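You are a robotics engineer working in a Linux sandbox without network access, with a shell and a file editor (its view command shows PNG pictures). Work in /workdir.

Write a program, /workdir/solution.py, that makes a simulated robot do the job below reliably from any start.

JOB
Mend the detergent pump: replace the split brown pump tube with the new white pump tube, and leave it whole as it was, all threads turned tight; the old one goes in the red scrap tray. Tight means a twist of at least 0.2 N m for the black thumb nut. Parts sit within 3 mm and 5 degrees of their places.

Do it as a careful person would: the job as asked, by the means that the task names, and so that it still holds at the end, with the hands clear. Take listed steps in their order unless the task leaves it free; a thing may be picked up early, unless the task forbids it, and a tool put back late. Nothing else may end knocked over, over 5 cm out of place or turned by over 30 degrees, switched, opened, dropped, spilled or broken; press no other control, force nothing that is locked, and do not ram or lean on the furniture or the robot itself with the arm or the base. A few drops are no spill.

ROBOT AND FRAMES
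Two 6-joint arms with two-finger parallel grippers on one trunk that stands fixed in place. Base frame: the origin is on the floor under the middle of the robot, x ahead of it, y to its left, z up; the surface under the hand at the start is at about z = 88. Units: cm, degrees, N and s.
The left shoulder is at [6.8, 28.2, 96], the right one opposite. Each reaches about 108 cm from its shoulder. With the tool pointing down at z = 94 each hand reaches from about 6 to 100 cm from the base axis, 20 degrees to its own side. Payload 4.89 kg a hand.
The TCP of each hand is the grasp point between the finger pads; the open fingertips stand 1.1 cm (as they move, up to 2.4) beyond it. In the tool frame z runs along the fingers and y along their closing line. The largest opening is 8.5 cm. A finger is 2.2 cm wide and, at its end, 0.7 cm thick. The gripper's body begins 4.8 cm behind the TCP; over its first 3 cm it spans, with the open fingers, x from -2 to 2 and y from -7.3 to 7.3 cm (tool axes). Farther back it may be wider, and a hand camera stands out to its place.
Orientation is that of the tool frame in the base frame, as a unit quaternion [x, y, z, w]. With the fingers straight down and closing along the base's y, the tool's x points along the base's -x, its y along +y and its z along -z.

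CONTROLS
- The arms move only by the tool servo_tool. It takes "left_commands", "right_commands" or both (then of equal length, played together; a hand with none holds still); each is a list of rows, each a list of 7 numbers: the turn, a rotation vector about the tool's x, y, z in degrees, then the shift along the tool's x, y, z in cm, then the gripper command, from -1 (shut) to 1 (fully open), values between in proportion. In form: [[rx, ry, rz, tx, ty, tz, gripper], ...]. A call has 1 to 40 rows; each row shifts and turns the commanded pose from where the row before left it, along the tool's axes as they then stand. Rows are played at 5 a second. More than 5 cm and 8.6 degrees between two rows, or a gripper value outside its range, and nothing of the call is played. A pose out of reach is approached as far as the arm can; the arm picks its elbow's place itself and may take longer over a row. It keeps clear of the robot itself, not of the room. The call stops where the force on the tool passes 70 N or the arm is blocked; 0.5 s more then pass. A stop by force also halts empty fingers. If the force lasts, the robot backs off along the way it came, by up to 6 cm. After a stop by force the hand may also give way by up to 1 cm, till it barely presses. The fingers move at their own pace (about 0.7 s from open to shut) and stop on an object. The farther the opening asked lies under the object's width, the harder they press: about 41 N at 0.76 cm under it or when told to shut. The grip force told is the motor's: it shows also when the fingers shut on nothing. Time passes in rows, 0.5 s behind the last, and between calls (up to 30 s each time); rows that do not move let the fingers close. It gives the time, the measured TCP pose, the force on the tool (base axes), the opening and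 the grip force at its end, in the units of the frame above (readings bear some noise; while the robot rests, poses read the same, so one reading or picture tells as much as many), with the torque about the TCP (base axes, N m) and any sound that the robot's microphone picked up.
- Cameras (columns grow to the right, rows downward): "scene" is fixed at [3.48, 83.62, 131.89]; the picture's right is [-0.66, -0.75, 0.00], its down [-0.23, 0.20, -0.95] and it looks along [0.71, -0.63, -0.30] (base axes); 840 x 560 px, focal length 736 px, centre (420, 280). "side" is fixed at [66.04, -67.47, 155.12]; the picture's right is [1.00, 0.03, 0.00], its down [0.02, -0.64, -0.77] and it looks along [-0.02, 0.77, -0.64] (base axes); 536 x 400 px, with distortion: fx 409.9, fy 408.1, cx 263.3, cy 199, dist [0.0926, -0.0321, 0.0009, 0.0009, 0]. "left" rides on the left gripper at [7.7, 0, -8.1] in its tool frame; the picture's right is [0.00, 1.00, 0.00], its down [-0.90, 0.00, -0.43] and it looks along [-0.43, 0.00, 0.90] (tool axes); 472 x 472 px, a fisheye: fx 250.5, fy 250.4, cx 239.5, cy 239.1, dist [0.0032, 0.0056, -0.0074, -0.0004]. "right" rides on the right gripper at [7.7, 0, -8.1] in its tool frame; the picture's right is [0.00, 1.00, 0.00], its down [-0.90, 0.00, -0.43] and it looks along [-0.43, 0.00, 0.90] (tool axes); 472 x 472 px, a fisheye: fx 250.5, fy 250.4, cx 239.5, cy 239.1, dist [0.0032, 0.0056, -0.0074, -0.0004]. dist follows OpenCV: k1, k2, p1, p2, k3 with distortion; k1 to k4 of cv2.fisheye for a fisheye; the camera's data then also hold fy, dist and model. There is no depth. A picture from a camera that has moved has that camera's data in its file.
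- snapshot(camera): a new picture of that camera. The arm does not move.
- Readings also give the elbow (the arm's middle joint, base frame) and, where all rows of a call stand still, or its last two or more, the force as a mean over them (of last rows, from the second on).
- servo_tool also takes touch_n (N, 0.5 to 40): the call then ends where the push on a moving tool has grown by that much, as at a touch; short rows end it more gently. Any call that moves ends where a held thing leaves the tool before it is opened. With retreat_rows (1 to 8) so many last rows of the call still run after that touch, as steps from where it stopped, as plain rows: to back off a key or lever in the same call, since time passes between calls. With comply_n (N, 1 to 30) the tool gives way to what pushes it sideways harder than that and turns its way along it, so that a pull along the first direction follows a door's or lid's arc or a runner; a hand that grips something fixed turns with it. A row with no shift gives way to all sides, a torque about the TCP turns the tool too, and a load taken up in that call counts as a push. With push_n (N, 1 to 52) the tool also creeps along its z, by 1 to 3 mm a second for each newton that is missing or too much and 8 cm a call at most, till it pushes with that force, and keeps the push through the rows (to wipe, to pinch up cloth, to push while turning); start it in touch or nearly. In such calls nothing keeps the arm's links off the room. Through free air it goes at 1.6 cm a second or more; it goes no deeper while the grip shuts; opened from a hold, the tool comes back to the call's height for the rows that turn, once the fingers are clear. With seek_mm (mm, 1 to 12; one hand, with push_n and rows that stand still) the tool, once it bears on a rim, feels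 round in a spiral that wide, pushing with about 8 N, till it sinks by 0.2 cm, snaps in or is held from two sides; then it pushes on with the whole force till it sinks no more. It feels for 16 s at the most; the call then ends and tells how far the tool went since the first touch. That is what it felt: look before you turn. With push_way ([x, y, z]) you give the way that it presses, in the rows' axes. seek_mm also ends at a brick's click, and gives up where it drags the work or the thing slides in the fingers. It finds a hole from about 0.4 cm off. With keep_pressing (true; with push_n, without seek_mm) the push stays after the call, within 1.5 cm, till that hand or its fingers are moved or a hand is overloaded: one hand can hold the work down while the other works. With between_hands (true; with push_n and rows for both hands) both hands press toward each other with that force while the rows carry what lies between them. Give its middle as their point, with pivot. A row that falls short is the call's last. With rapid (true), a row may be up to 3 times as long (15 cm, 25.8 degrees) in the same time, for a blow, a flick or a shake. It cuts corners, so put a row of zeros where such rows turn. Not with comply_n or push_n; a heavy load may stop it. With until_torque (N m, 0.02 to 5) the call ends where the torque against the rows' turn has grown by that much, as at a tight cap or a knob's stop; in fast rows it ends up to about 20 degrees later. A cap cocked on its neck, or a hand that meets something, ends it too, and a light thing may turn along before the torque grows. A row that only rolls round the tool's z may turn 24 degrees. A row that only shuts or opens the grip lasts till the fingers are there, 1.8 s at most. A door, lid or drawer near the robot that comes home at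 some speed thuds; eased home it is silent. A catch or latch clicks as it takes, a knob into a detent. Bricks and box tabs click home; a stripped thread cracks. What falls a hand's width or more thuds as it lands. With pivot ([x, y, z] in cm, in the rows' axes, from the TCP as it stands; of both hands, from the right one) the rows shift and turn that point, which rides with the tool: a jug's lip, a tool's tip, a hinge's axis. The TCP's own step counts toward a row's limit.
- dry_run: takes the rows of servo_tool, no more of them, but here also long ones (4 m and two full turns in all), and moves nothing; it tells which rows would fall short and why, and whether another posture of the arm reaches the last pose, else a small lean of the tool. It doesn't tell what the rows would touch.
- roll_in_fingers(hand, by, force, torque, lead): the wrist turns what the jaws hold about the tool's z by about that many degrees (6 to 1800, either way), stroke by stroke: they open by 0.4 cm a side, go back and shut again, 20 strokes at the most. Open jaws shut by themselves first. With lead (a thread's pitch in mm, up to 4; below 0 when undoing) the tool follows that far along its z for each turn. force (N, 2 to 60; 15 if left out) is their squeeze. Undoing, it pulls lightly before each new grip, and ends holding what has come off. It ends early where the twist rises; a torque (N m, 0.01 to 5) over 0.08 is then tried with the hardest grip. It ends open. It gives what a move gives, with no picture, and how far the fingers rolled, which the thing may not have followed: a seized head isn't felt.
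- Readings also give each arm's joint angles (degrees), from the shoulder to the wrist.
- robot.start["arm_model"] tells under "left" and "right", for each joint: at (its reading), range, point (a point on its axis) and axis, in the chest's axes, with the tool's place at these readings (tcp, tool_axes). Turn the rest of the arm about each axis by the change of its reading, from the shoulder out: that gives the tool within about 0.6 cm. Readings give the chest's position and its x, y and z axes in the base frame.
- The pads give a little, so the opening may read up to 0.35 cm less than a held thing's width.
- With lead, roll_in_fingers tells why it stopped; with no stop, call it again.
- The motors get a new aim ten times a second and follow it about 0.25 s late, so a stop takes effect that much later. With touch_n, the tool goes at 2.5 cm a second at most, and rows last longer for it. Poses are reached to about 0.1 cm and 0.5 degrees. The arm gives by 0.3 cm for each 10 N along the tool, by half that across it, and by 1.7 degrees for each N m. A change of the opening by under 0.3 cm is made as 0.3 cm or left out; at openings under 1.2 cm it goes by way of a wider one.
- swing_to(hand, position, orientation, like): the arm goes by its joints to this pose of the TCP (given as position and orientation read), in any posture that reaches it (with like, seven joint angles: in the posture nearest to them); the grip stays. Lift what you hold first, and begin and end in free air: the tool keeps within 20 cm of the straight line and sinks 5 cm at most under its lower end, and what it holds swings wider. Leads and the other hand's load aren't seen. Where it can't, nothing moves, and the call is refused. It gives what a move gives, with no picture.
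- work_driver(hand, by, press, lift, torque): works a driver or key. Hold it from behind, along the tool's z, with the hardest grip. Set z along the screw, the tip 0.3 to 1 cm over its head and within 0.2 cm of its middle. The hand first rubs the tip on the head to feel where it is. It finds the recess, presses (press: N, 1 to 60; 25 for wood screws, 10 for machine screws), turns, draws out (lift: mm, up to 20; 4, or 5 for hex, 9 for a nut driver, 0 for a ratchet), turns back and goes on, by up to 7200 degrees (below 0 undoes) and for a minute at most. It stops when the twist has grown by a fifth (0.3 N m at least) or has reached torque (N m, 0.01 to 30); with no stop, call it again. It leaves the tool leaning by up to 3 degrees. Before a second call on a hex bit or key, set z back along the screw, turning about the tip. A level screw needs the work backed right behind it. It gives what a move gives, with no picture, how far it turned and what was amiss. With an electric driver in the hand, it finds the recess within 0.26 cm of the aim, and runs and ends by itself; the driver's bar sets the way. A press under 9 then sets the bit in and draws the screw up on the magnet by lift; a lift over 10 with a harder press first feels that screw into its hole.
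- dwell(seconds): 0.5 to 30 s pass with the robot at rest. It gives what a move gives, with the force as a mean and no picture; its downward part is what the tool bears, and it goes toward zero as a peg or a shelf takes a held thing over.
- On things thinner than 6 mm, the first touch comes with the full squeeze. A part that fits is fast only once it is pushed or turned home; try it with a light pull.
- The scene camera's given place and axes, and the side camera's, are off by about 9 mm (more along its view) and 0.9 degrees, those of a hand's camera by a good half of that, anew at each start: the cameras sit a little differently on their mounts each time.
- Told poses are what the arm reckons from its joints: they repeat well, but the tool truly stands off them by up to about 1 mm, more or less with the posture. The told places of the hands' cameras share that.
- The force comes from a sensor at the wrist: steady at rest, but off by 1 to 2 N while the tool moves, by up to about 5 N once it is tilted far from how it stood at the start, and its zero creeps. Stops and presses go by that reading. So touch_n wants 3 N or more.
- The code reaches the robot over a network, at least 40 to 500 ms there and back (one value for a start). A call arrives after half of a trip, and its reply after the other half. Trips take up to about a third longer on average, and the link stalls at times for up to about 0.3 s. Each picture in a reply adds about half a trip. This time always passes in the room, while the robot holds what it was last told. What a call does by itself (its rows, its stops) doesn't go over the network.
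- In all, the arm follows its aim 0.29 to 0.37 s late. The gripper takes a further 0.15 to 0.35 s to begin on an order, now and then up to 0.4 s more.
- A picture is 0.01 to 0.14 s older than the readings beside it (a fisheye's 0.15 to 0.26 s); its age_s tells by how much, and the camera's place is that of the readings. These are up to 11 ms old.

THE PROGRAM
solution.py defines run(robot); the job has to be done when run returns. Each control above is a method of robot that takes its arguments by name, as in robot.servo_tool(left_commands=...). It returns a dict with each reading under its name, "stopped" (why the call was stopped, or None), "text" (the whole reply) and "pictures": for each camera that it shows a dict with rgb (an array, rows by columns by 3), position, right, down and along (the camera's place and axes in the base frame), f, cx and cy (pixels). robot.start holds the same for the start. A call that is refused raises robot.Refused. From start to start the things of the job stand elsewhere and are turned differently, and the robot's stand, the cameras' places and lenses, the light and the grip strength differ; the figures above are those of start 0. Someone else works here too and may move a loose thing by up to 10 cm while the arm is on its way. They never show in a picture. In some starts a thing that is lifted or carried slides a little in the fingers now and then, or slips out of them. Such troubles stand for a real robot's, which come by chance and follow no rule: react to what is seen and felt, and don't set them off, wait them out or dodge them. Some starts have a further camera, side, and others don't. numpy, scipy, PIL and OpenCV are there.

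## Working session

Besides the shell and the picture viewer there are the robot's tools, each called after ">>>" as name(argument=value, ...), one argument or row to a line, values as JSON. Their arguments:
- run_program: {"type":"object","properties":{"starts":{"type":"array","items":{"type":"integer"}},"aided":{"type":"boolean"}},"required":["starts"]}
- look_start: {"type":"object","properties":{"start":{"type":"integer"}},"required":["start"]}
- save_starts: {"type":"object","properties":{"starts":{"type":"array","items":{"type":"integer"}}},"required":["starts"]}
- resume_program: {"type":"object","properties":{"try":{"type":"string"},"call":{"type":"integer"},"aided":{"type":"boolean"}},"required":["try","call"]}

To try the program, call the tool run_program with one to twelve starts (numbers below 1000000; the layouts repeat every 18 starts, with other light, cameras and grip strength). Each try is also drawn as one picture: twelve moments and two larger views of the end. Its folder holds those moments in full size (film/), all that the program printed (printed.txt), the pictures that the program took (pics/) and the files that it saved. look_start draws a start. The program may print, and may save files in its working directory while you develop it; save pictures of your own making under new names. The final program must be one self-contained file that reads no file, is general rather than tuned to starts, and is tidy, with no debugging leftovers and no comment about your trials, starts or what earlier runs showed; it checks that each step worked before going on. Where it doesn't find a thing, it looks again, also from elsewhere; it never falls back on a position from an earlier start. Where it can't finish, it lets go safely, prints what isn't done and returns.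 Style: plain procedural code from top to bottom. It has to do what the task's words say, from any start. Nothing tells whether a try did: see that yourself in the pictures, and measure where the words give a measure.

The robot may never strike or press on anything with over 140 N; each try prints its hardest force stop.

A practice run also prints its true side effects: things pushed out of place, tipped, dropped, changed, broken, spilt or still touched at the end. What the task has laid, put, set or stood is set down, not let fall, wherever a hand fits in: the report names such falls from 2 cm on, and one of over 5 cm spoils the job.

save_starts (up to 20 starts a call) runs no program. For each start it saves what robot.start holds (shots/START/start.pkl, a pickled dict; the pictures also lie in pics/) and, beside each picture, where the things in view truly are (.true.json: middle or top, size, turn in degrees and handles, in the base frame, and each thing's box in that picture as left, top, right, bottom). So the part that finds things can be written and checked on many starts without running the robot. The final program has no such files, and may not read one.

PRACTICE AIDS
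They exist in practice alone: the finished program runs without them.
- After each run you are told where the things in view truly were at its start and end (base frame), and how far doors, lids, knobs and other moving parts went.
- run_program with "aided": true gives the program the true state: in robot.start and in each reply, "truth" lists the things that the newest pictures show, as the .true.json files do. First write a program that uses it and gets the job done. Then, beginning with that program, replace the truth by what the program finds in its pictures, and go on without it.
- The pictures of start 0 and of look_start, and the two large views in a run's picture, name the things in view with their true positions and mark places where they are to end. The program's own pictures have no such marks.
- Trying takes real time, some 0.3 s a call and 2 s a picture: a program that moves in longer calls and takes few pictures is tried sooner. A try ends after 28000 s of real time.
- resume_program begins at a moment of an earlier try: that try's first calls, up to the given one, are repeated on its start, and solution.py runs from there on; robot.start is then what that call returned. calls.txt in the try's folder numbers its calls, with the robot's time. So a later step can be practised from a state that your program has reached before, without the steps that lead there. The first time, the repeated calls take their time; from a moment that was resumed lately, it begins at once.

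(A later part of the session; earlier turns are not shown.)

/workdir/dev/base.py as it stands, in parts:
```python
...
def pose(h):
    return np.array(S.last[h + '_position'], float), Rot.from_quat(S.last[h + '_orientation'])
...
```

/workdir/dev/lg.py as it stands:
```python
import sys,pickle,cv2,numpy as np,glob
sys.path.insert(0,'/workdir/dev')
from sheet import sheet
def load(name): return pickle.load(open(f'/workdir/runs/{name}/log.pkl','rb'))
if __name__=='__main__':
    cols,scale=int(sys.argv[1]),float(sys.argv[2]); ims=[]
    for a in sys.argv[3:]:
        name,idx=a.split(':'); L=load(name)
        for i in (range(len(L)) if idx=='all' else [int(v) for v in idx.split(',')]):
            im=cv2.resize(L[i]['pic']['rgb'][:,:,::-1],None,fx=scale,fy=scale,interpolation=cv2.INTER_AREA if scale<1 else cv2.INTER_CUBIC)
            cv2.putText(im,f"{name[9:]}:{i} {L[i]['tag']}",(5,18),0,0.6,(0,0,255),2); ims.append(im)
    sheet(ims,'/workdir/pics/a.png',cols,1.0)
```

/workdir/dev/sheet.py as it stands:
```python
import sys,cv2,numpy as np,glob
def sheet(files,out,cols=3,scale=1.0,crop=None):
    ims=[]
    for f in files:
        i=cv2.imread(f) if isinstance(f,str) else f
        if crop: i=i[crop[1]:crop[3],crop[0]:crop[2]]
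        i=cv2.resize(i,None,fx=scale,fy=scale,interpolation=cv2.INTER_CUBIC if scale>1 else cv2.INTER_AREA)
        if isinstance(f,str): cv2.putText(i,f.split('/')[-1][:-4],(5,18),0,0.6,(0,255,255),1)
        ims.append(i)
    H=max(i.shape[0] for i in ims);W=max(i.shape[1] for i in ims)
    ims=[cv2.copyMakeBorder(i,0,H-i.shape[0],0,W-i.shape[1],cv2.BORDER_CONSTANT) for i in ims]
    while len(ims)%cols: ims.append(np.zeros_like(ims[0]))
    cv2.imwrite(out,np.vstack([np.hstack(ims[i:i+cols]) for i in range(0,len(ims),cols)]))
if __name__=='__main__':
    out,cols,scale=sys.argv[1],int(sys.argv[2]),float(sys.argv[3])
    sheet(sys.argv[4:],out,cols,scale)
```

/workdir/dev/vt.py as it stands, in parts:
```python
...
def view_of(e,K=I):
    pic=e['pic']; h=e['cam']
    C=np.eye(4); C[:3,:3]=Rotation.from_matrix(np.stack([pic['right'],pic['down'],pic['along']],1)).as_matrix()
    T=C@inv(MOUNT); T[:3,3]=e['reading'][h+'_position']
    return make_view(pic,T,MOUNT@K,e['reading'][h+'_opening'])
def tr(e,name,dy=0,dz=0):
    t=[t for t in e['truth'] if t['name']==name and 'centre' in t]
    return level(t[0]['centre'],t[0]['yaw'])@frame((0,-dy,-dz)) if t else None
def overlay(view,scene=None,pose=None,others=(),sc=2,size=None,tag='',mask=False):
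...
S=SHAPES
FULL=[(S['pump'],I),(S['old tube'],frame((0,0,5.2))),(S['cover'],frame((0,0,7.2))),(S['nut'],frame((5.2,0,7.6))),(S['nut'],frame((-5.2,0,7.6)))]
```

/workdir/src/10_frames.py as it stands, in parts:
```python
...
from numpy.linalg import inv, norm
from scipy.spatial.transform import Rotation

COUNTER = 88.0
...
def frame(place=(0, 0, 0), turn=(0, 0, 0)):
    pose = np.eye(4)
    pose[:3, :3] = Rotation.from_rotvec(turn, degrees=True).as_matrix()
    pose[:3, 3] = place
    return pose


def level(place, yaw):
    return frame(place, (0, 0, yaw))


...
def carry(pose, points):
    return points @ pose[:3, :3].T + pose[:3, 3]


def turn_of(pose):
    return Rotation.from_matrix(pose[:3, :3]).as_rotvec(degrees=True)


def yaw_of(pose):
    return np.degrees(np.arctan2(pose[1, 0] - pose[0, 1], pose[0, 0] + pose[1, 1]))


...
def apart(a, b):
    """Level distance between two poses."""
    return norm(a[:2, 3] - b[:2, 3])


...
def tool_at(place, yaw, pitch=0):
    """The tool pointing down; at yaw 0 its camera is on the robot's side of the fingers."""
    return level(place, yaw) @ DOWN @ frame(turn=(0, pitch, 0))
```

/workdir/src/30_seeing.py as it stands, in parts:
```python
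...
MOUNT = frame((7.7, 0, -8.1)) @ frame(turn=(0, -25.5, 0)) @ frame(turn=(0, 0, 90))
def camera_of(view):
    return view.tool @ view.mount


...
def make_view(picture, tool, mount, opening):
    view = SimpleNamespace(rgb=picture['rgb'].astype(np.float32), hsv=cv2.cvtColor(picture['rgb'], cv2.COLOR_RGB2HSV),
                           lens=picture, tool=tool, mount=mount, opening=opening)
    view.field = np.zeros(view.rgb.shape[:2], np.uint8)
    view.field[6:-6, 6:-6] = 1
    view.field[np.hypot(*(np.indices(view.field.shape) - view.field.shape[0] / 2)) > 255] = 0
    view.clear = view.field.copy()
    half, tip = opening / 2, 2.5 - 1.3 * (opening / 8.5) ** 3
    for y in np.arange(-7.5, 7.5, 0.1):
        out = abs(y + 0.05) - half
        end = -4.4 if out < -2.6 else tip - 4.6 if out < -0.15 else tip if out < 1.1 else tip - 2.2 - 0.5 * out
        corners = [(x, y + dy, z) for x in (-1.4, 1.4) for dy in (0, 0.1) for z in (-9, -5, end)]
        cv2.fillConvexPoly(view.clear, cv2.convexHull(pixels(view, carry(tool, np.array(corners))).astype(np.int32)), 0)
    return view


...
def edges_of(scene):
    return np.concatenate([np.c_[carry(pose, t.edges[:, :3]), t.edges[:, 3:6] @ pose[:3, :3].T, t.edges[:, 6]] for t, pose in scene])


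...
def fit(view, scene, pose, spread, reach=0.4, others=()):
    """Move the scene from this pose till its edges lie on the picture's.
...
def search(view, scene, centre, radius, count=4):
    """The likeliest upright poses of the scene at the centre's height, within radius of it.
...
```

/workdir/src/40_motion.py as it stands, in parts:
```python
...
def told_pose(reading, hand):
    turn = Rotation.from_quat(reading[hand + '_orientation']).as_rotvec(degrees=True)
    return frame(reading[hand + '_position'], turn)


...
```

View /workdir/pics/a.png

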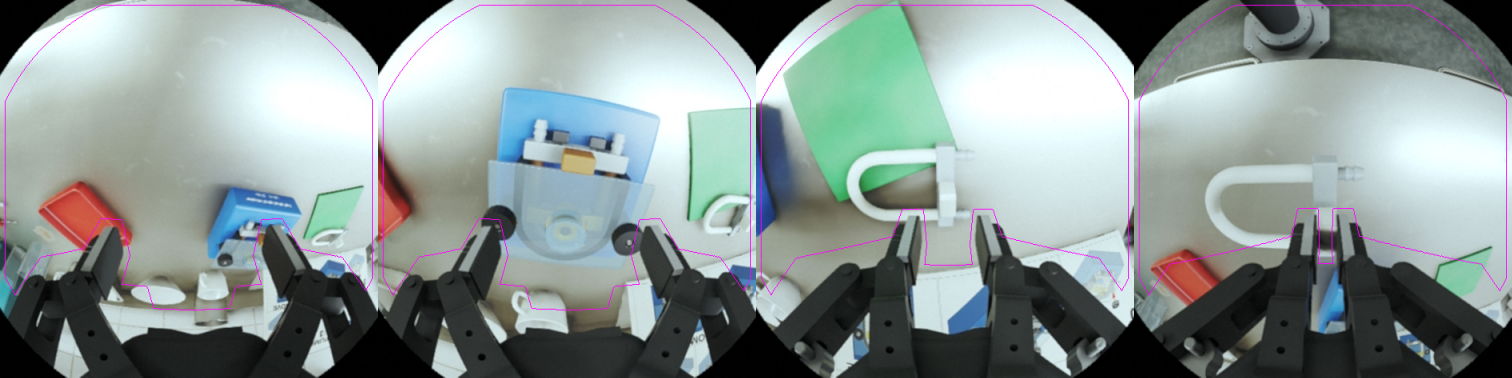

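```bash
cd /workdir; sed -i 's/tip - 2.2 - 0.5 \* out/tip - 2.0 - 0.75 * out/' src/30_seeing.py; sed -i 's/^from scipy.spatial.transform import Rotation/from scipy.optimize import least_squares\nfrom scipy.spatial.transform import Rotation/' src/10_frames.py
cat >> src/30_seeing.py <<'EOF'
def true_mount(views, poses, scene):
    """The camera's place on the hand that makes these sightings of one standing scene agree, and by how much they don't."""
    points = edges_of(scene)[::5, :3]
    seen = [carry(inv(camera_of(view)) @ pose, points) for view, pose in zip(views, poses)]

    def misfit(x):
        mount, true = MOUNT @ frame(x[:3], x[3:6]), carry(level((x[6], x[7], COUNTER), x[8]), points)
        gaps = np.concatenate([carry(view.tool @ mount, p) - true for view, p in zip(views, seen)])
        return np.r_[gaps.ravel() / np.sqrt(len(points)), 0.02 * x[:6]]
    best = least_squares(misfit, np.r_[np.zeros(6), poses[0][:2, 3], yaw_of(poses[0])])
    return MOUNT @ frame(best.x[:3], best.x[3:6]), norm(best.fun[:-6]) / np.sqrt(len(views))


EOF
cat > dev/t2.py <<'EOF'
from vt import *
import pickle
K={}
for s in range(1,7):
    L=load(f'016_start{s}'); V=[view_of(L[i]) for i in (3,4,5,6)]; P=[]; T=tr(L[5],'detergent pump',-2.2,4.5)
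    for v in V:
        P.append(max((fit(v,FULL,search(v,FULL,[*T[:2,3],88+dz],6,1)[0],[1,1,.7,1,1,3],0.5) for dz in (-1.2,-.6,0,.6,1.2)),key=lambda f:f.match).pose)
    M,e=true_mount(V,P,FULL); k=inv(MOUNT)@M; K[s]=k
    print(s,k[:3,3],turn_of(k),'err %.3f'%e)
    nuts=np.mean([t['centre'] for t in L[5]['truth'] if t['name'] in('black thumb nut','pump rotor','clear pump cover')],0)
    for i in (3,4,5,6):
        v=view_of(L[i],k); f=fit(v,FULL,T,[.5,.5,.03,.1,.1,2],0.4); print('    ',f.pose[:3,3]-[*nuts[:2],88],turn_of(inv(T)@f.pose),'%.2f'%f.match)
pickle.dump(K,open('K16.pkl','wb'))
EOF
cd dev; python t2.py
```

```text
1 [ 0.62  0.2  -0.37] [ 0.3   0.12 -0.58] err 0.041
     [ 0.07 -0.04  0.01] [ 0.08 -0.06  0.08] 0.65
     [ 0.01 -0.01 -0.01] [ 0.03  0.06 -0.05] 0.66
     [-0.03  0.   -0.02] [-0.08  0.12  0.28] 0.69
     [ 0.01 -0.04  0.03] [-0.02 -0.08  0.14] 0.72
2 [ 0.08  0.11 -1.31] [ 0.51 -0.17  0.68] err 0.199
     [-0.01 -0.03 -0.08] [-0.33  0.25 -1.02] 0.69
     [ 0.08  0.   -0.  ] [ 0.17  0.42 -1.05] 0.78
     [-0.12  0.05 -0.03] [-0.4  -0.07 -0.8 ] 0.77
     [-0.09 -0.1   0.  ] [ 0.15 -0.3  -0.74] 0.76
3 [-0.29  0.31 -0.49] [ 0.72 -0.01 -0.06] err 0.043
     [-0.03  0.05  0.04] [-0.1  -0.18 -0.28] 0.75
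     [ 0.01  0.05 -0.01] [ 0.1   0.08 -0.19] 0.70
     [ 0.02  0.08 -0.04] [-0.11  0.03 -0.12] 0.73
     [ 0.02  0.05 -0.01] [ 0.04 -0.03 -0.24] 0.71
4 [-0.    0.28  0.33] [0.13 0.03 1.  ] err 0.058
     [ 0.   -0.07 -0.02] [-0.01  0.11 -0.54] 0.66
     [-0.06 -0.09 -0.  ] [-0.19 -0.18 -0.75] 0.72
     [-0.1  -0.09  0.02] [-0.22 -0.06 -0.58] 0.70
     [-0.05 -0.1   0.03] [-0.06 -0.05 -0.64] 0.71
5 [0.25 0.22 0.39] [-0.11  0.68 -0.41] err 0.030
     [ 0.01  0.06 -0.01] [ 0.14 -0.04  0.55] 0.66
     [ 0.    0.06 -0.  ] [-0.05  0.04  0.7 ] 0.67
     [-0.    0.08  0.  ] [0.06 0.06 1.03] 0.69
     [0.01 0.08 0.01] [ 0.06 -0.01  1.03] 0.71
6 [-0.29 -0.14  0.95] [ 0.54  0.4  -0.29] err 0.017
     [ 0.1   0.03 -0.  ] [ 0.05 -0.05 -0.01] 0.63
     [0.09 0.04 0.01] [-0.01 -0.01 -0.06] 0.72
     [ 0.08  0.06 -0.  ] [-0.05  0.02 -0.11] 0.69
     [ 0.09  0.06 -0.02] [-0.04 -0.01 -0.14] 0.67
```

```bash
cd /workdir/dev; cat > t3.py <<'EOF'
from vt import *
for s in (2,4,6):
    L=load(f'016_start{s}')
    for i in (3,4,5,6):
        v=view_of(L[i]); e=L[i]
        print(s,i,e['pic'].get('age_s'),e['pic']['position']-camera_of(v)[:3,3],turn_of(inv(told_pose(e['reading'],'left'))@v.tool),e['reading']['left_position'],e['reading']['left_joint angles'],e['reading']['clock'])
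    print({k:v for k,v in e['pic'].items() if k!='rgb'})
EOF
python t3.py; head -20 ../runs/016_start2/calls.txt
```

```text
2 3 0.242 [ 0.1  -0.05  0.06] [0.   0.13 0.06] [70.62, 23.81, 103.01] [4.3, 17.6, 0.0, 91.3, 123.7, 90.1, 0.2] 9.6
2 4 0.228 [ 0.06 -0.09  0.06] [0.04 0.12 0.1 ] [79.6, 23.21, 100.98] [4.2, 37.4, 0.0, 59.4, 96.9, 90.0, -120.1] 13.9
2 5 0.244 [ 0.1  -0.09  0.08] [0.03 0.14 0.03] [79.58, 23.19, 101.01] [4.2, 37.3, 0.0, 59.4, 96.9, 90.1, -0.1] 17.9
2 6 0.253 [ 0.08 -0.04  0.09] [-0.15 -0.04  0.1 ] [79.59, 23.17, 101.01] [4.2, 37.4, 0.0, 59.2, 96.7, 90.0, 120.0] 22.0
{'position': array([ 83.01,  16.19, 109.2 ]), 'right': array([-0.9 , -0.43, -0.  ]), 'down': array([-0.39,  0.81,  0.43]), 'along': array([-0.19,  0.39, -0.9 ]), 'f': 250.5, 'cx': 239.5, 'cy': 239.1, 'fy': 250.4, 'dist': array([ 0.  ,  0.01, -0.01, -0.  ]), 'model': 'fisheye', 'age_s': 0.253}
4 3 0.208 [-0.14  0.06  0.07] [-0.07  0.14 -0.18] [65.35, 26.74, 103.06] [1.7, 9.9, 0.0, 101.1, 125.8, 89.8, 0.0] 9.9
4 4 0.205 [-0.11  0.04  0.11] [-0.01 -0.06 -0.16] [74.33, 26.36, 101.0] [1.8, 28.7, 0.0, 73.2, 102.0, 89.7, -120.0] 14.2
4 5 0.215 [-0.12  0.05  0.09] [ 0.1   0.15 -0.11] [74.3, 26.35, 101.01] [2.0, 28.7, 0.0, 73.3, 102.1, 90.4, -0.1] 18.3
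4 6 0.201 [-0.14  0.06  0.13] [-0.05  0.01 -0.12] [74.34, 26.39, 101.01] [1.8, 28.9, 0.0, 72.9, 101.5, 90.0, 120.0] 22.4
{'position': array([ 77.89,  19.67, 109.22]), 'right': array([-0.88, -0.47,  0.  ]), 'down': array([-0.43,  0.8 ,  0.43]), 'along': array([-0.21,  0.38, -0.9 ]), 'f': 250.5, 'cx': 239.5, 'cy': 239.1, 'fy': 250.4, 'dist': array([ 0.  ,  0.01, -0.01, -0.  ]), 'model': 'fisheye', 'age_s': 0.201}
6 3 0.157 [0.14 0.04 0.1 ] [0.08 0.02 0.03] [68.96, 4.34, 103.01] [20.3, 25.8, 0.0, 79.6, 120.2, 89.8, 0.0] 11.8
6 4 0.167 [0.08 0.03 0.11] [0.06 0.09 0.01] [77.45, 1.26, 101.04] [20.3, 48.8, 0.0, 39.4, 88.3, 89.9, -120.1] 16.6
6 5 0.158 [0.12 0.   0.08] [-0.05  0.16  0.19] [77.43, 1.25, 101.05] [20.4, 48.6, 0.0, 39.8, 88.7, 90.1, -0.2] 21.2
6 6 0.169 [0.14 0.04 0.11] [-0.05 -0.01  0.2 ] [77.41, 1.23, 101.01] [20.3, 48.7, 0.0, 39.7, 88.5, 89.8, 119.7] 25.8
{'position': array([ 78.79,  -6.31, 109.24]), 'right': array([-0.99, -0.16,  0.  ]), 'down': array([-0.14,  0.89,  0.43]), 'along': array([-0.07,  0.42, -0.9 ]), 'f': 250.5, 'cx': 239.5, 'cy': 239.1, 'fy': 250.4, 'dist': array([ 0.  ,  0.01, -0.01, -0.  ]), 'model': 'fisheye', 'age_s': 0.169}
1 1.8 s servo_tool
2 1.8 s snapshot
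3 4.0 s servo_tool
4 5.6 s servo_tool
5 5.6 s snapshot
6 7.8 s servo_tool
7 7.8 s snapshot
8 9.6 s servo_tool
9 9.7 s snapshot
10 13.9 s servo_tool
11 13.9 s snapshot
12 17.9 s servo_tool
13 18.0 s snapshot
14 22.0 s servo_tool
15 22.1 s snapshot
16 25.4 s servo_tool
17 25.6 s snapshot
18 27.9 s servo_tool
19 28.0 s snapshot
20 29.6 s servo_tool
```

```bash
cd /workdir/dev; cat > t4.py <<'EOF'
from vt import *
import pickle
K=pickle.load(open('K16.pkl','rb')); ims=[]
TB=[(S['new tube'],I)]
for s in range(1,7):
    L=load(f'016_start{s}')
    for i in (1,7,8,9,11,12,13):
        v=view_of(L[i],K[s]); t=time.time(); T=tr(L[i if i>1 else 7],'new white pump tube',-1.3,1.7)
        if i in (11,12):
            G=min((v.tool@inv(tool_at((0,-5.5,3.9),a)) for a in (0,180)),key=lambda g:apart(g,T))
            F=[fit(v,TB,G@frame((0,0,dz)),[.3,.1,.5,2,6,1],0.6) for dz in (0,-.6,-1.2)]
        else:
            F=[fit(v,TB,c,[.5,.5,.5,5,5,4],0.5) for c in search(v,TB,[*v.tool[:2,3]+[10*(i<4),0],88.4],35 if i<4 else 14,4)]
        f=max(F,key=lambda f:f.match*f.shown**.5)
        D=inv(T)@f.pose; tt=[t for t in L[i]['truth'] if t['name']=='new white pump tube']
        print(s,i,np.array([f.match for f in F]),'fit',carry(D,np.array([0,-1.3,1.7]))-[0,-1.3,1.7],turn_of(D),'tilt',tt[0]['tilt'] if tt else None,'m%.2f s%.2f c%.2f'%(f.match,f.shown,f.colour),'%.1fs'%(time.time()-t))
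        if i in (1,8,12,13): ims.append(overlay(v,TB,f.pose,size=260,sc=3,tag=f'{s}:{i}'))
sheet(ims,'/workdir/pics/a.png',6)
EOF
python t4.py
```

```text
1 1 [0.84 0.83 0.65 0.53] fit [-0.04 -0.51 -0.16] [ 0.37  0.15 -0.38] tilt 0 m0.84 s1.00 c1.00 1.0s
1 7 [0.92 0.34 0.61 0.48] fit [0.06 0.04 0.04] [ 0.46  0.45 -0.21] tilt 0 m0.92 s1.00 c1.00 0.3s
1 8 [0.91 0.63 0.48 0.32] fit [ 0.08  0.03 -0.03] [-0.25 -0.31 -0.45] tilt 0 m0.91 s0.99 c1.00 0.3s
1 9 [0.92 0.69 0.4  0.1 ] fit [0.03 0.04 0.03] [-0.11 -0.08 -0.03] tilt 0 m0.92 s0.93 c1.00 0.3s
1 11 [0.89 0.89 0.66] fit [-0.01  0.03 -0.01] [0.28 0.02 0.07] tilt 0 m0.89 s0.56 c1.00 0.1s
1 12 [0.97 0.97 0.61] fit [-0.01  0.07  0.01] [ 0.49  0.68 -0.11] tilt 0 m0.97 s0.56 c0.82 0.1s
1 13 [0.92 0.41 0.92 0.35] fit [-0.03  0.09  0.02] [-0.32  0.04  0.35] tilt 0 m0.92 s1.00 c1.00 0.3s
2 1 [0.84 0.67 0.44 0.45] fit [ 0.26 -0.24 -0.2 ] [ 0.33  0.1  -1.07] tilt 0 m0.84 s1.00 c1.00 0.9s
2 7 [0.9  0.58 0.32 0.38] fit [-0.06 -0.   -0.03] [-0.17  0.51 -0.97] tilt 0 m0.90 s1.00 c1.00 0.3s
2 8 [0.91 0.29 0.4  0.46] fit [0.06 0.06 0.04] [ 0.35  0.42 -1.25] tilt 0 m0.91 s0.98 c1.00 0.3s
2 9 [0.92 0.5  0.3  0.09] fit [ 0.05  0.07 -0.  ] [ 0.58  0.21 -0.85] tilt 0 m0.92 s0.94 c1.00 0.3s
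2 11 [0.96 0.97 0.46] fit [0.08 0.06 0.08] [ 0.63  0.16 -1.3 ] tilt 0 m0.97 s0.59 c0.91 0.1s
2 12 [0.83 0.83 0.29] fit [ 0.14  0.1  -0.05] [ 0.94 -0.34 -0.82] tilt 0 m0.83 s0.60 c0.82 0.1s
2 13 [0.83 0.49 0.44 0.41] fit [0.   0.08 0.05] [-0.11  0.49 -1.41] tilt 0 m0.83 s0.99 c1.00 0.3s
3 1 [0.22 0.36 0.22 0.17] fit [-17.99 -23.45   1.73] [ -5.37  -3.36 -56.15] tilt 7 m0.36 s1.00 c0.87 0.9s
3 7 [0.78 0.42 0.32 0.43] fit [-0.25  0.09  0.15] [-3.94 -5.05 -0.15] tilt 7 m0.78 s1.00 c1.00 0.3s
3 8 [0.85 0.36 0.32 0.53] fit [-0.01  0.08 -0.03] [-4.09 -5.86  0.14] tilt 7 m0.85 s0.99 c1.00 0.3s
3 9 [0.81 0.47 0.48 0.25] fit [-0.04  0.08  0.01] [-4.2  -6.    0.31] tilt 7 m0.81 s0.93 c1.00 0.3s
3 11 [0.88 0.88 0.43] fit [ 0.05  0.06 -0.02] [-3.4  -5.64 -0.4 ] tilt 7 m0.88 s0.60 c0.90 0.1s
3 12 [0.86 0.87 0.32] fit [ 0.04  0.05 -0.02] [-3.03 -4.97 -0.48] tilt 6 m0.87 s0.61 c0.82 0.1s
3 13 [0.85 0.5  0.46 0.36] fit [0.07 0.03 0.07] [0.21 0.18 0.56] tilt 0 m0.85 s0.99 c1.00 0.3s
4 1 [0.85 0.52 0.4  0.84] fit [-0.43  0.2  -0.21] [ 2.18 -6.74 -0.69] tilt 8 m0.85 s1.00 c1.00 0.8s
4 7 [0.85 0.47 0.85 0.37] fit [ 0.02 -0.02  0.08] [ 2.27 -7.29 -0.85] tilt 8 m0.85 s1.00 c1.00 0.3s
4 8 [0.86 0.46 0.35 0.43] fit [ 0.03  0.08 -0.05] [ 2.95 -7.04 -0.78] tilt 8 m0.86 s1.00 c1.00 0.3s
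4 9 [0.89 0.07 0.09 0.42] fit [0.07 0.13 0.03] [ 2.63 -7.28 -0.58] tilt 8 m0.89 s0.94 c1.00 0.3s
4 11 [0.97 0.97 0.97] fit [0.08 0.06 0.12] [ 0.5  -7.92  0.12] tilt 7 m0.97 s0.66 c0.83 0.1s
4 12 [0.93 0.94 0.94] fit [0.06 0.04 0.07] [ 0.04 -7.31 -0.53] tilt 7 m0.94 s0.67 c0.85 0.1s
4 13 [0.88 0.47 0.44 0.28] fit [0.14 0.07 0.05] [-0.25 -0.37 -0.92] tilt 0 m0.88 s1.00 c1.00 0.3s
5 1 [0.87 0.55 0.4  0.47] fit [ 0.06 -0.13 -0.01] [-0.05  0.06  0.23] tilt 0 m0.87 s1.00 c1.00 0.8s
5 7 [0.86 0.48 0.34 0.56] fit [ 0.17 -0.08  0.05] [-0.12  0.1   0.05] tilt 0 m0.86 s1.00 c1.00 0.3s
5 8 [0.92 0.89 0.3  0.43] fit [ 0.07 -0.06  0.06] [-0.49 -0.07  0.31] tilt 0 m0.92 s0.99 c1.00 0.3s
5 9 [0.89 0.43 0.26 0.39] fit [ 0.08 -0.03  0.13] [-0.5  -0.35  0.56] tilt 0 m0.89 s0.94 c1.00 0.3s
5 11 [0.98 0.98 0.63] fit [0.   0.   0.02] [0.61 0.38 0.64] tilt 0 m0.98 s0.60 c0.92 0.1s
5 12 [0.92 0.92 0.6 ] fit [-0.07 -0.03 -0.01] [ 1.61  0.42 -0.06] tilt 1 m0.92 s0.62 c0.85 0.1s
5 13 [0.93 0.75 0.45 0.4 ] fit [-0.02 -0.06  0.08] [-0.12 -0.14  0.67] tilt 0 m0.93 s1.00 c1.00 0.3s
6 1 [0.6  0.38 0.38 0.36] fit [ 0.05 -0.18 -0.31] [ 1.79 -3.82 -0.11] tilt 9 m0.60 s0.57 c0.87 0.9s
6 7 [0.88 0.3  0.48 0.37] fit [0.08 0.01 0.08] [8.87 2.43 0.1 ] tilt 9 m0.88 s1.00 c1.00 0.3s
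6 8 [0.88 0.5  0.2  0.25] fit [0.1  0.01 0.09] [ 8.08  2.51 -0.17] tilt 9 m0.88 s0.99 c1.00 0.3s
6 9 [0.88 0.43 0.28 0.15] fit [0.09 0.02 0.08] [ 8.11  2.24 -0.08] tilt 9 m0.88 s0.94 c1.00 0.3s
6 11 [0.89 0.89 0.66] fit [0.15 0.03 0.01] [2.78 1.04 0.98] tilt 3 m0.89 s0.68 c1.00 0.1s
6 12 [0.81 0.82 0.82] fit [ 0.11  0.12 -0.03] [2.08 0.97 0.38] tilt 2 m0.82 s0.68 c0.85 0.1s
6 13 [0.88 0.49 0.4  0.34] fit [0.08 0.1  0.03] [-0.56  0.74 -0.12] tilt 0 m0.88 s1.00 c1.00 0.3s
```

View /workdir/pics/a.png

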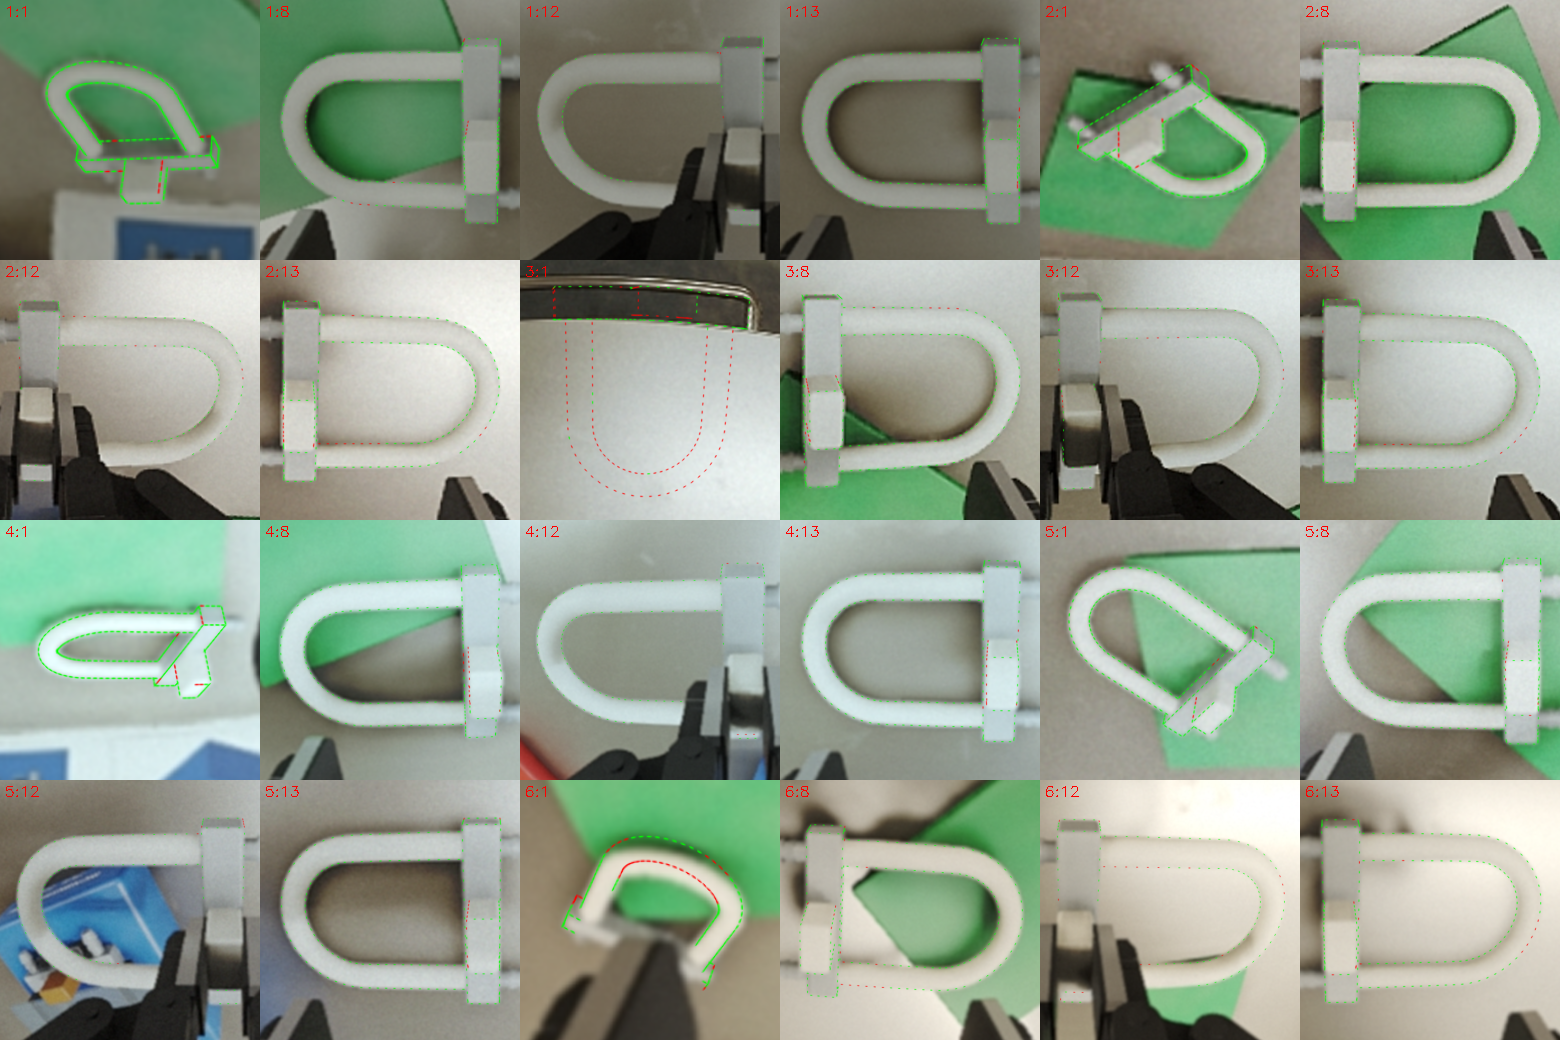

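```bash
cd /workdir/dev; cat > t5.py <<'EOF'
from vt import *
import pickle
L=load('006_start0'); k=frame((-0.34,-0.50,-0.59),(0.09,-0.39,-0.57)); ims=[]
def show(v,name,F,tag):
    f=max(F,key=lambda f:f.match); print(tag,name,np.array([f.match for f in F]),f.pose[:3,3],turn_of(f.pose),'m%.2f s%.2f c%.2f'%(f.match,f.shown,f.colour)); ims.append(overlay(v,[(S[name],I)],f.pose,size=390,sc=5,tag=tag))
for i,name in ((8,'cover'),(9,'cover'),(9,'nut'),(17,'rotor'),(18,'rotor'),(18,'nut')):
    v=view_of(L[i],k); sc=[(S[name],I)]
    show(v,name,[fit(v,sc,c,[.5,.5,.03,.1,.1,4],0.4) for c in search(v,sc,[*v.tool[:2,3],88],16,4)],str(i))
for i,name,z in ((0,'nut',2.7),(6,'cover',3.0),(7,'cover',3.0),(15,'rotor',4.4),(16,'rotor',4.4)):
    v=view_of(L[i],k); sc=[(S[name],I)]; G=v.tool@inv(tool_at((0,0,z),90)); print('  nominal',G[:3,3])
    show(v,name,[fit(v,sc,G@frame((0,0,dz)),[.05,.2,.5,4,1,2],0.4) for dz in (0,-.5,-1)],str(i))
K=pickle.load(open('K16.pkl','rb'))
for s in range(1,7):
    L=load(f'016_start{s}'); v=view_of(L[0]); sc=[(S['tray'],I)]
    show(v,'tray',[fit(v,sc,c,[.7,.7,.6,1,1,4],0.6) for c in search(v,sc,[62,-22,88],30,2)],f's{s}'); print('    ',[(t['centre'],t['yaw']) for t in L[0]['truth'] if 'tray' in t['name'] and 'centre' in t])
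sheet(ims[:16],'/workdir/pics/a.png',4)
EOF
python t5.py
```

```text
8 cover [0.83 0.2  0.04 0.16] [49.88  7.93 87.99] [-0.07 -0.07 90.76] m0.83 s0.88 c1.00
9 cover [0.78 0.24 0.24 0.23] [49.79  7.91 87.95] [ 0.    0.05 90.88] m0.78 s1.00 c1.00
9 nut [0.18 0.95 0.12 0.5 ] [51.95 21.96 87.99] [-0.  0.  0.] m0.95 s1.00 c0.00
17 rotor [0.85 0.31 0.17 0.25] [47.89 36.96 87.98] [-0.02 -0.03 89.96] m0.85 s1.00 c1.00
18 rotor [0.87 0.23 0.25 0.19] [47.86 36.95 87.99] [-0.01  0.   90.18] m0.87 s1.00 c0.67
18 nut [0.96 0.91 0.44 0.25] [51.96 28.02 88.  ] [0.   0.01 0.  ] m0.96 s1.00 c1.00
  nominal [ 70.37  10.65 102.75]
0 nut [0.89 0.89 0.31] [ 70.48  10.66 102.46] [  0.11   0.2  -89.74] m0.89 s0.67 c1.00
  nominal [ 70.26  15.83 100.19]
6 cover [0.77 0.83 0.83] [70.15 15.79 99.97] [ -1.42  -0.1  -89.08] m0.83 s0.69 c1.00
  nominal [50.09  8.   99.87]
7 cover [0.78 0.77 0.77] [49.95  8.   99.87] [  1.09  -0.57 -89.21] m0.78 s0.69 c1.00
  nominal [70.34 15.93 98.19]
15 rotor [0.8  0.8  0.17] [70.31 15.94 98.1 ] [ -0.48   0.79 -88.54] m0.80 s0.61 c0.75
  nominal [47.94 36.99 98.6 ]
16 rotor [0.81 0.82 0.38] [47.97 36.98 98.5 ] [  0.19  -0.72 -90.22] m0.82 s0.61 c1.00
s1 tray [0.64 0.58] [ 75.04 -26.65  88.79] [-0.32  0.16 63.88] m0.64 s0.93 c1.00
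     [([75.7, -26.8, 89.4], -116.0)]
s2 tray [0.56 0.63] [ 73.01 -14.93  88.6 ] [ 3.15  0.1  75.36] m0.63 s0.84 c0.93
     [([75.6, -13.9, 89.4], -106.0)]
s3 tray [0.62 0.54] [ 74.57 -18.99  87.15] [-0.11 -0.75 99.02] m0.62 s1.00 c1.00
     [([73.9, -18.3, 89.4], -82.0)]
s4 tray [0.69 0.6 ] [74.65 -6.69 87.87] [ -1.16  -0.58 114.37] m0.69 s0.81 c1.00
     [([74.4, -7.4, 89.4], -66.0)]
s5 tray [0.52 0.52] [ 59.22 -23.76  88.09] [ 0.66  1.25 68.11] m0.52 s1.00 c1.00
     [([60.0, -22.5, 89.4], -112.0)]
s6 tray [0.68 0.57] [ 68.51 -37.67  87.73] [ 0.74 -0.4  32.15] m0.68 s0.82 c1.00
     [([69.1, -38.3, 89.4], -58.0)]
```

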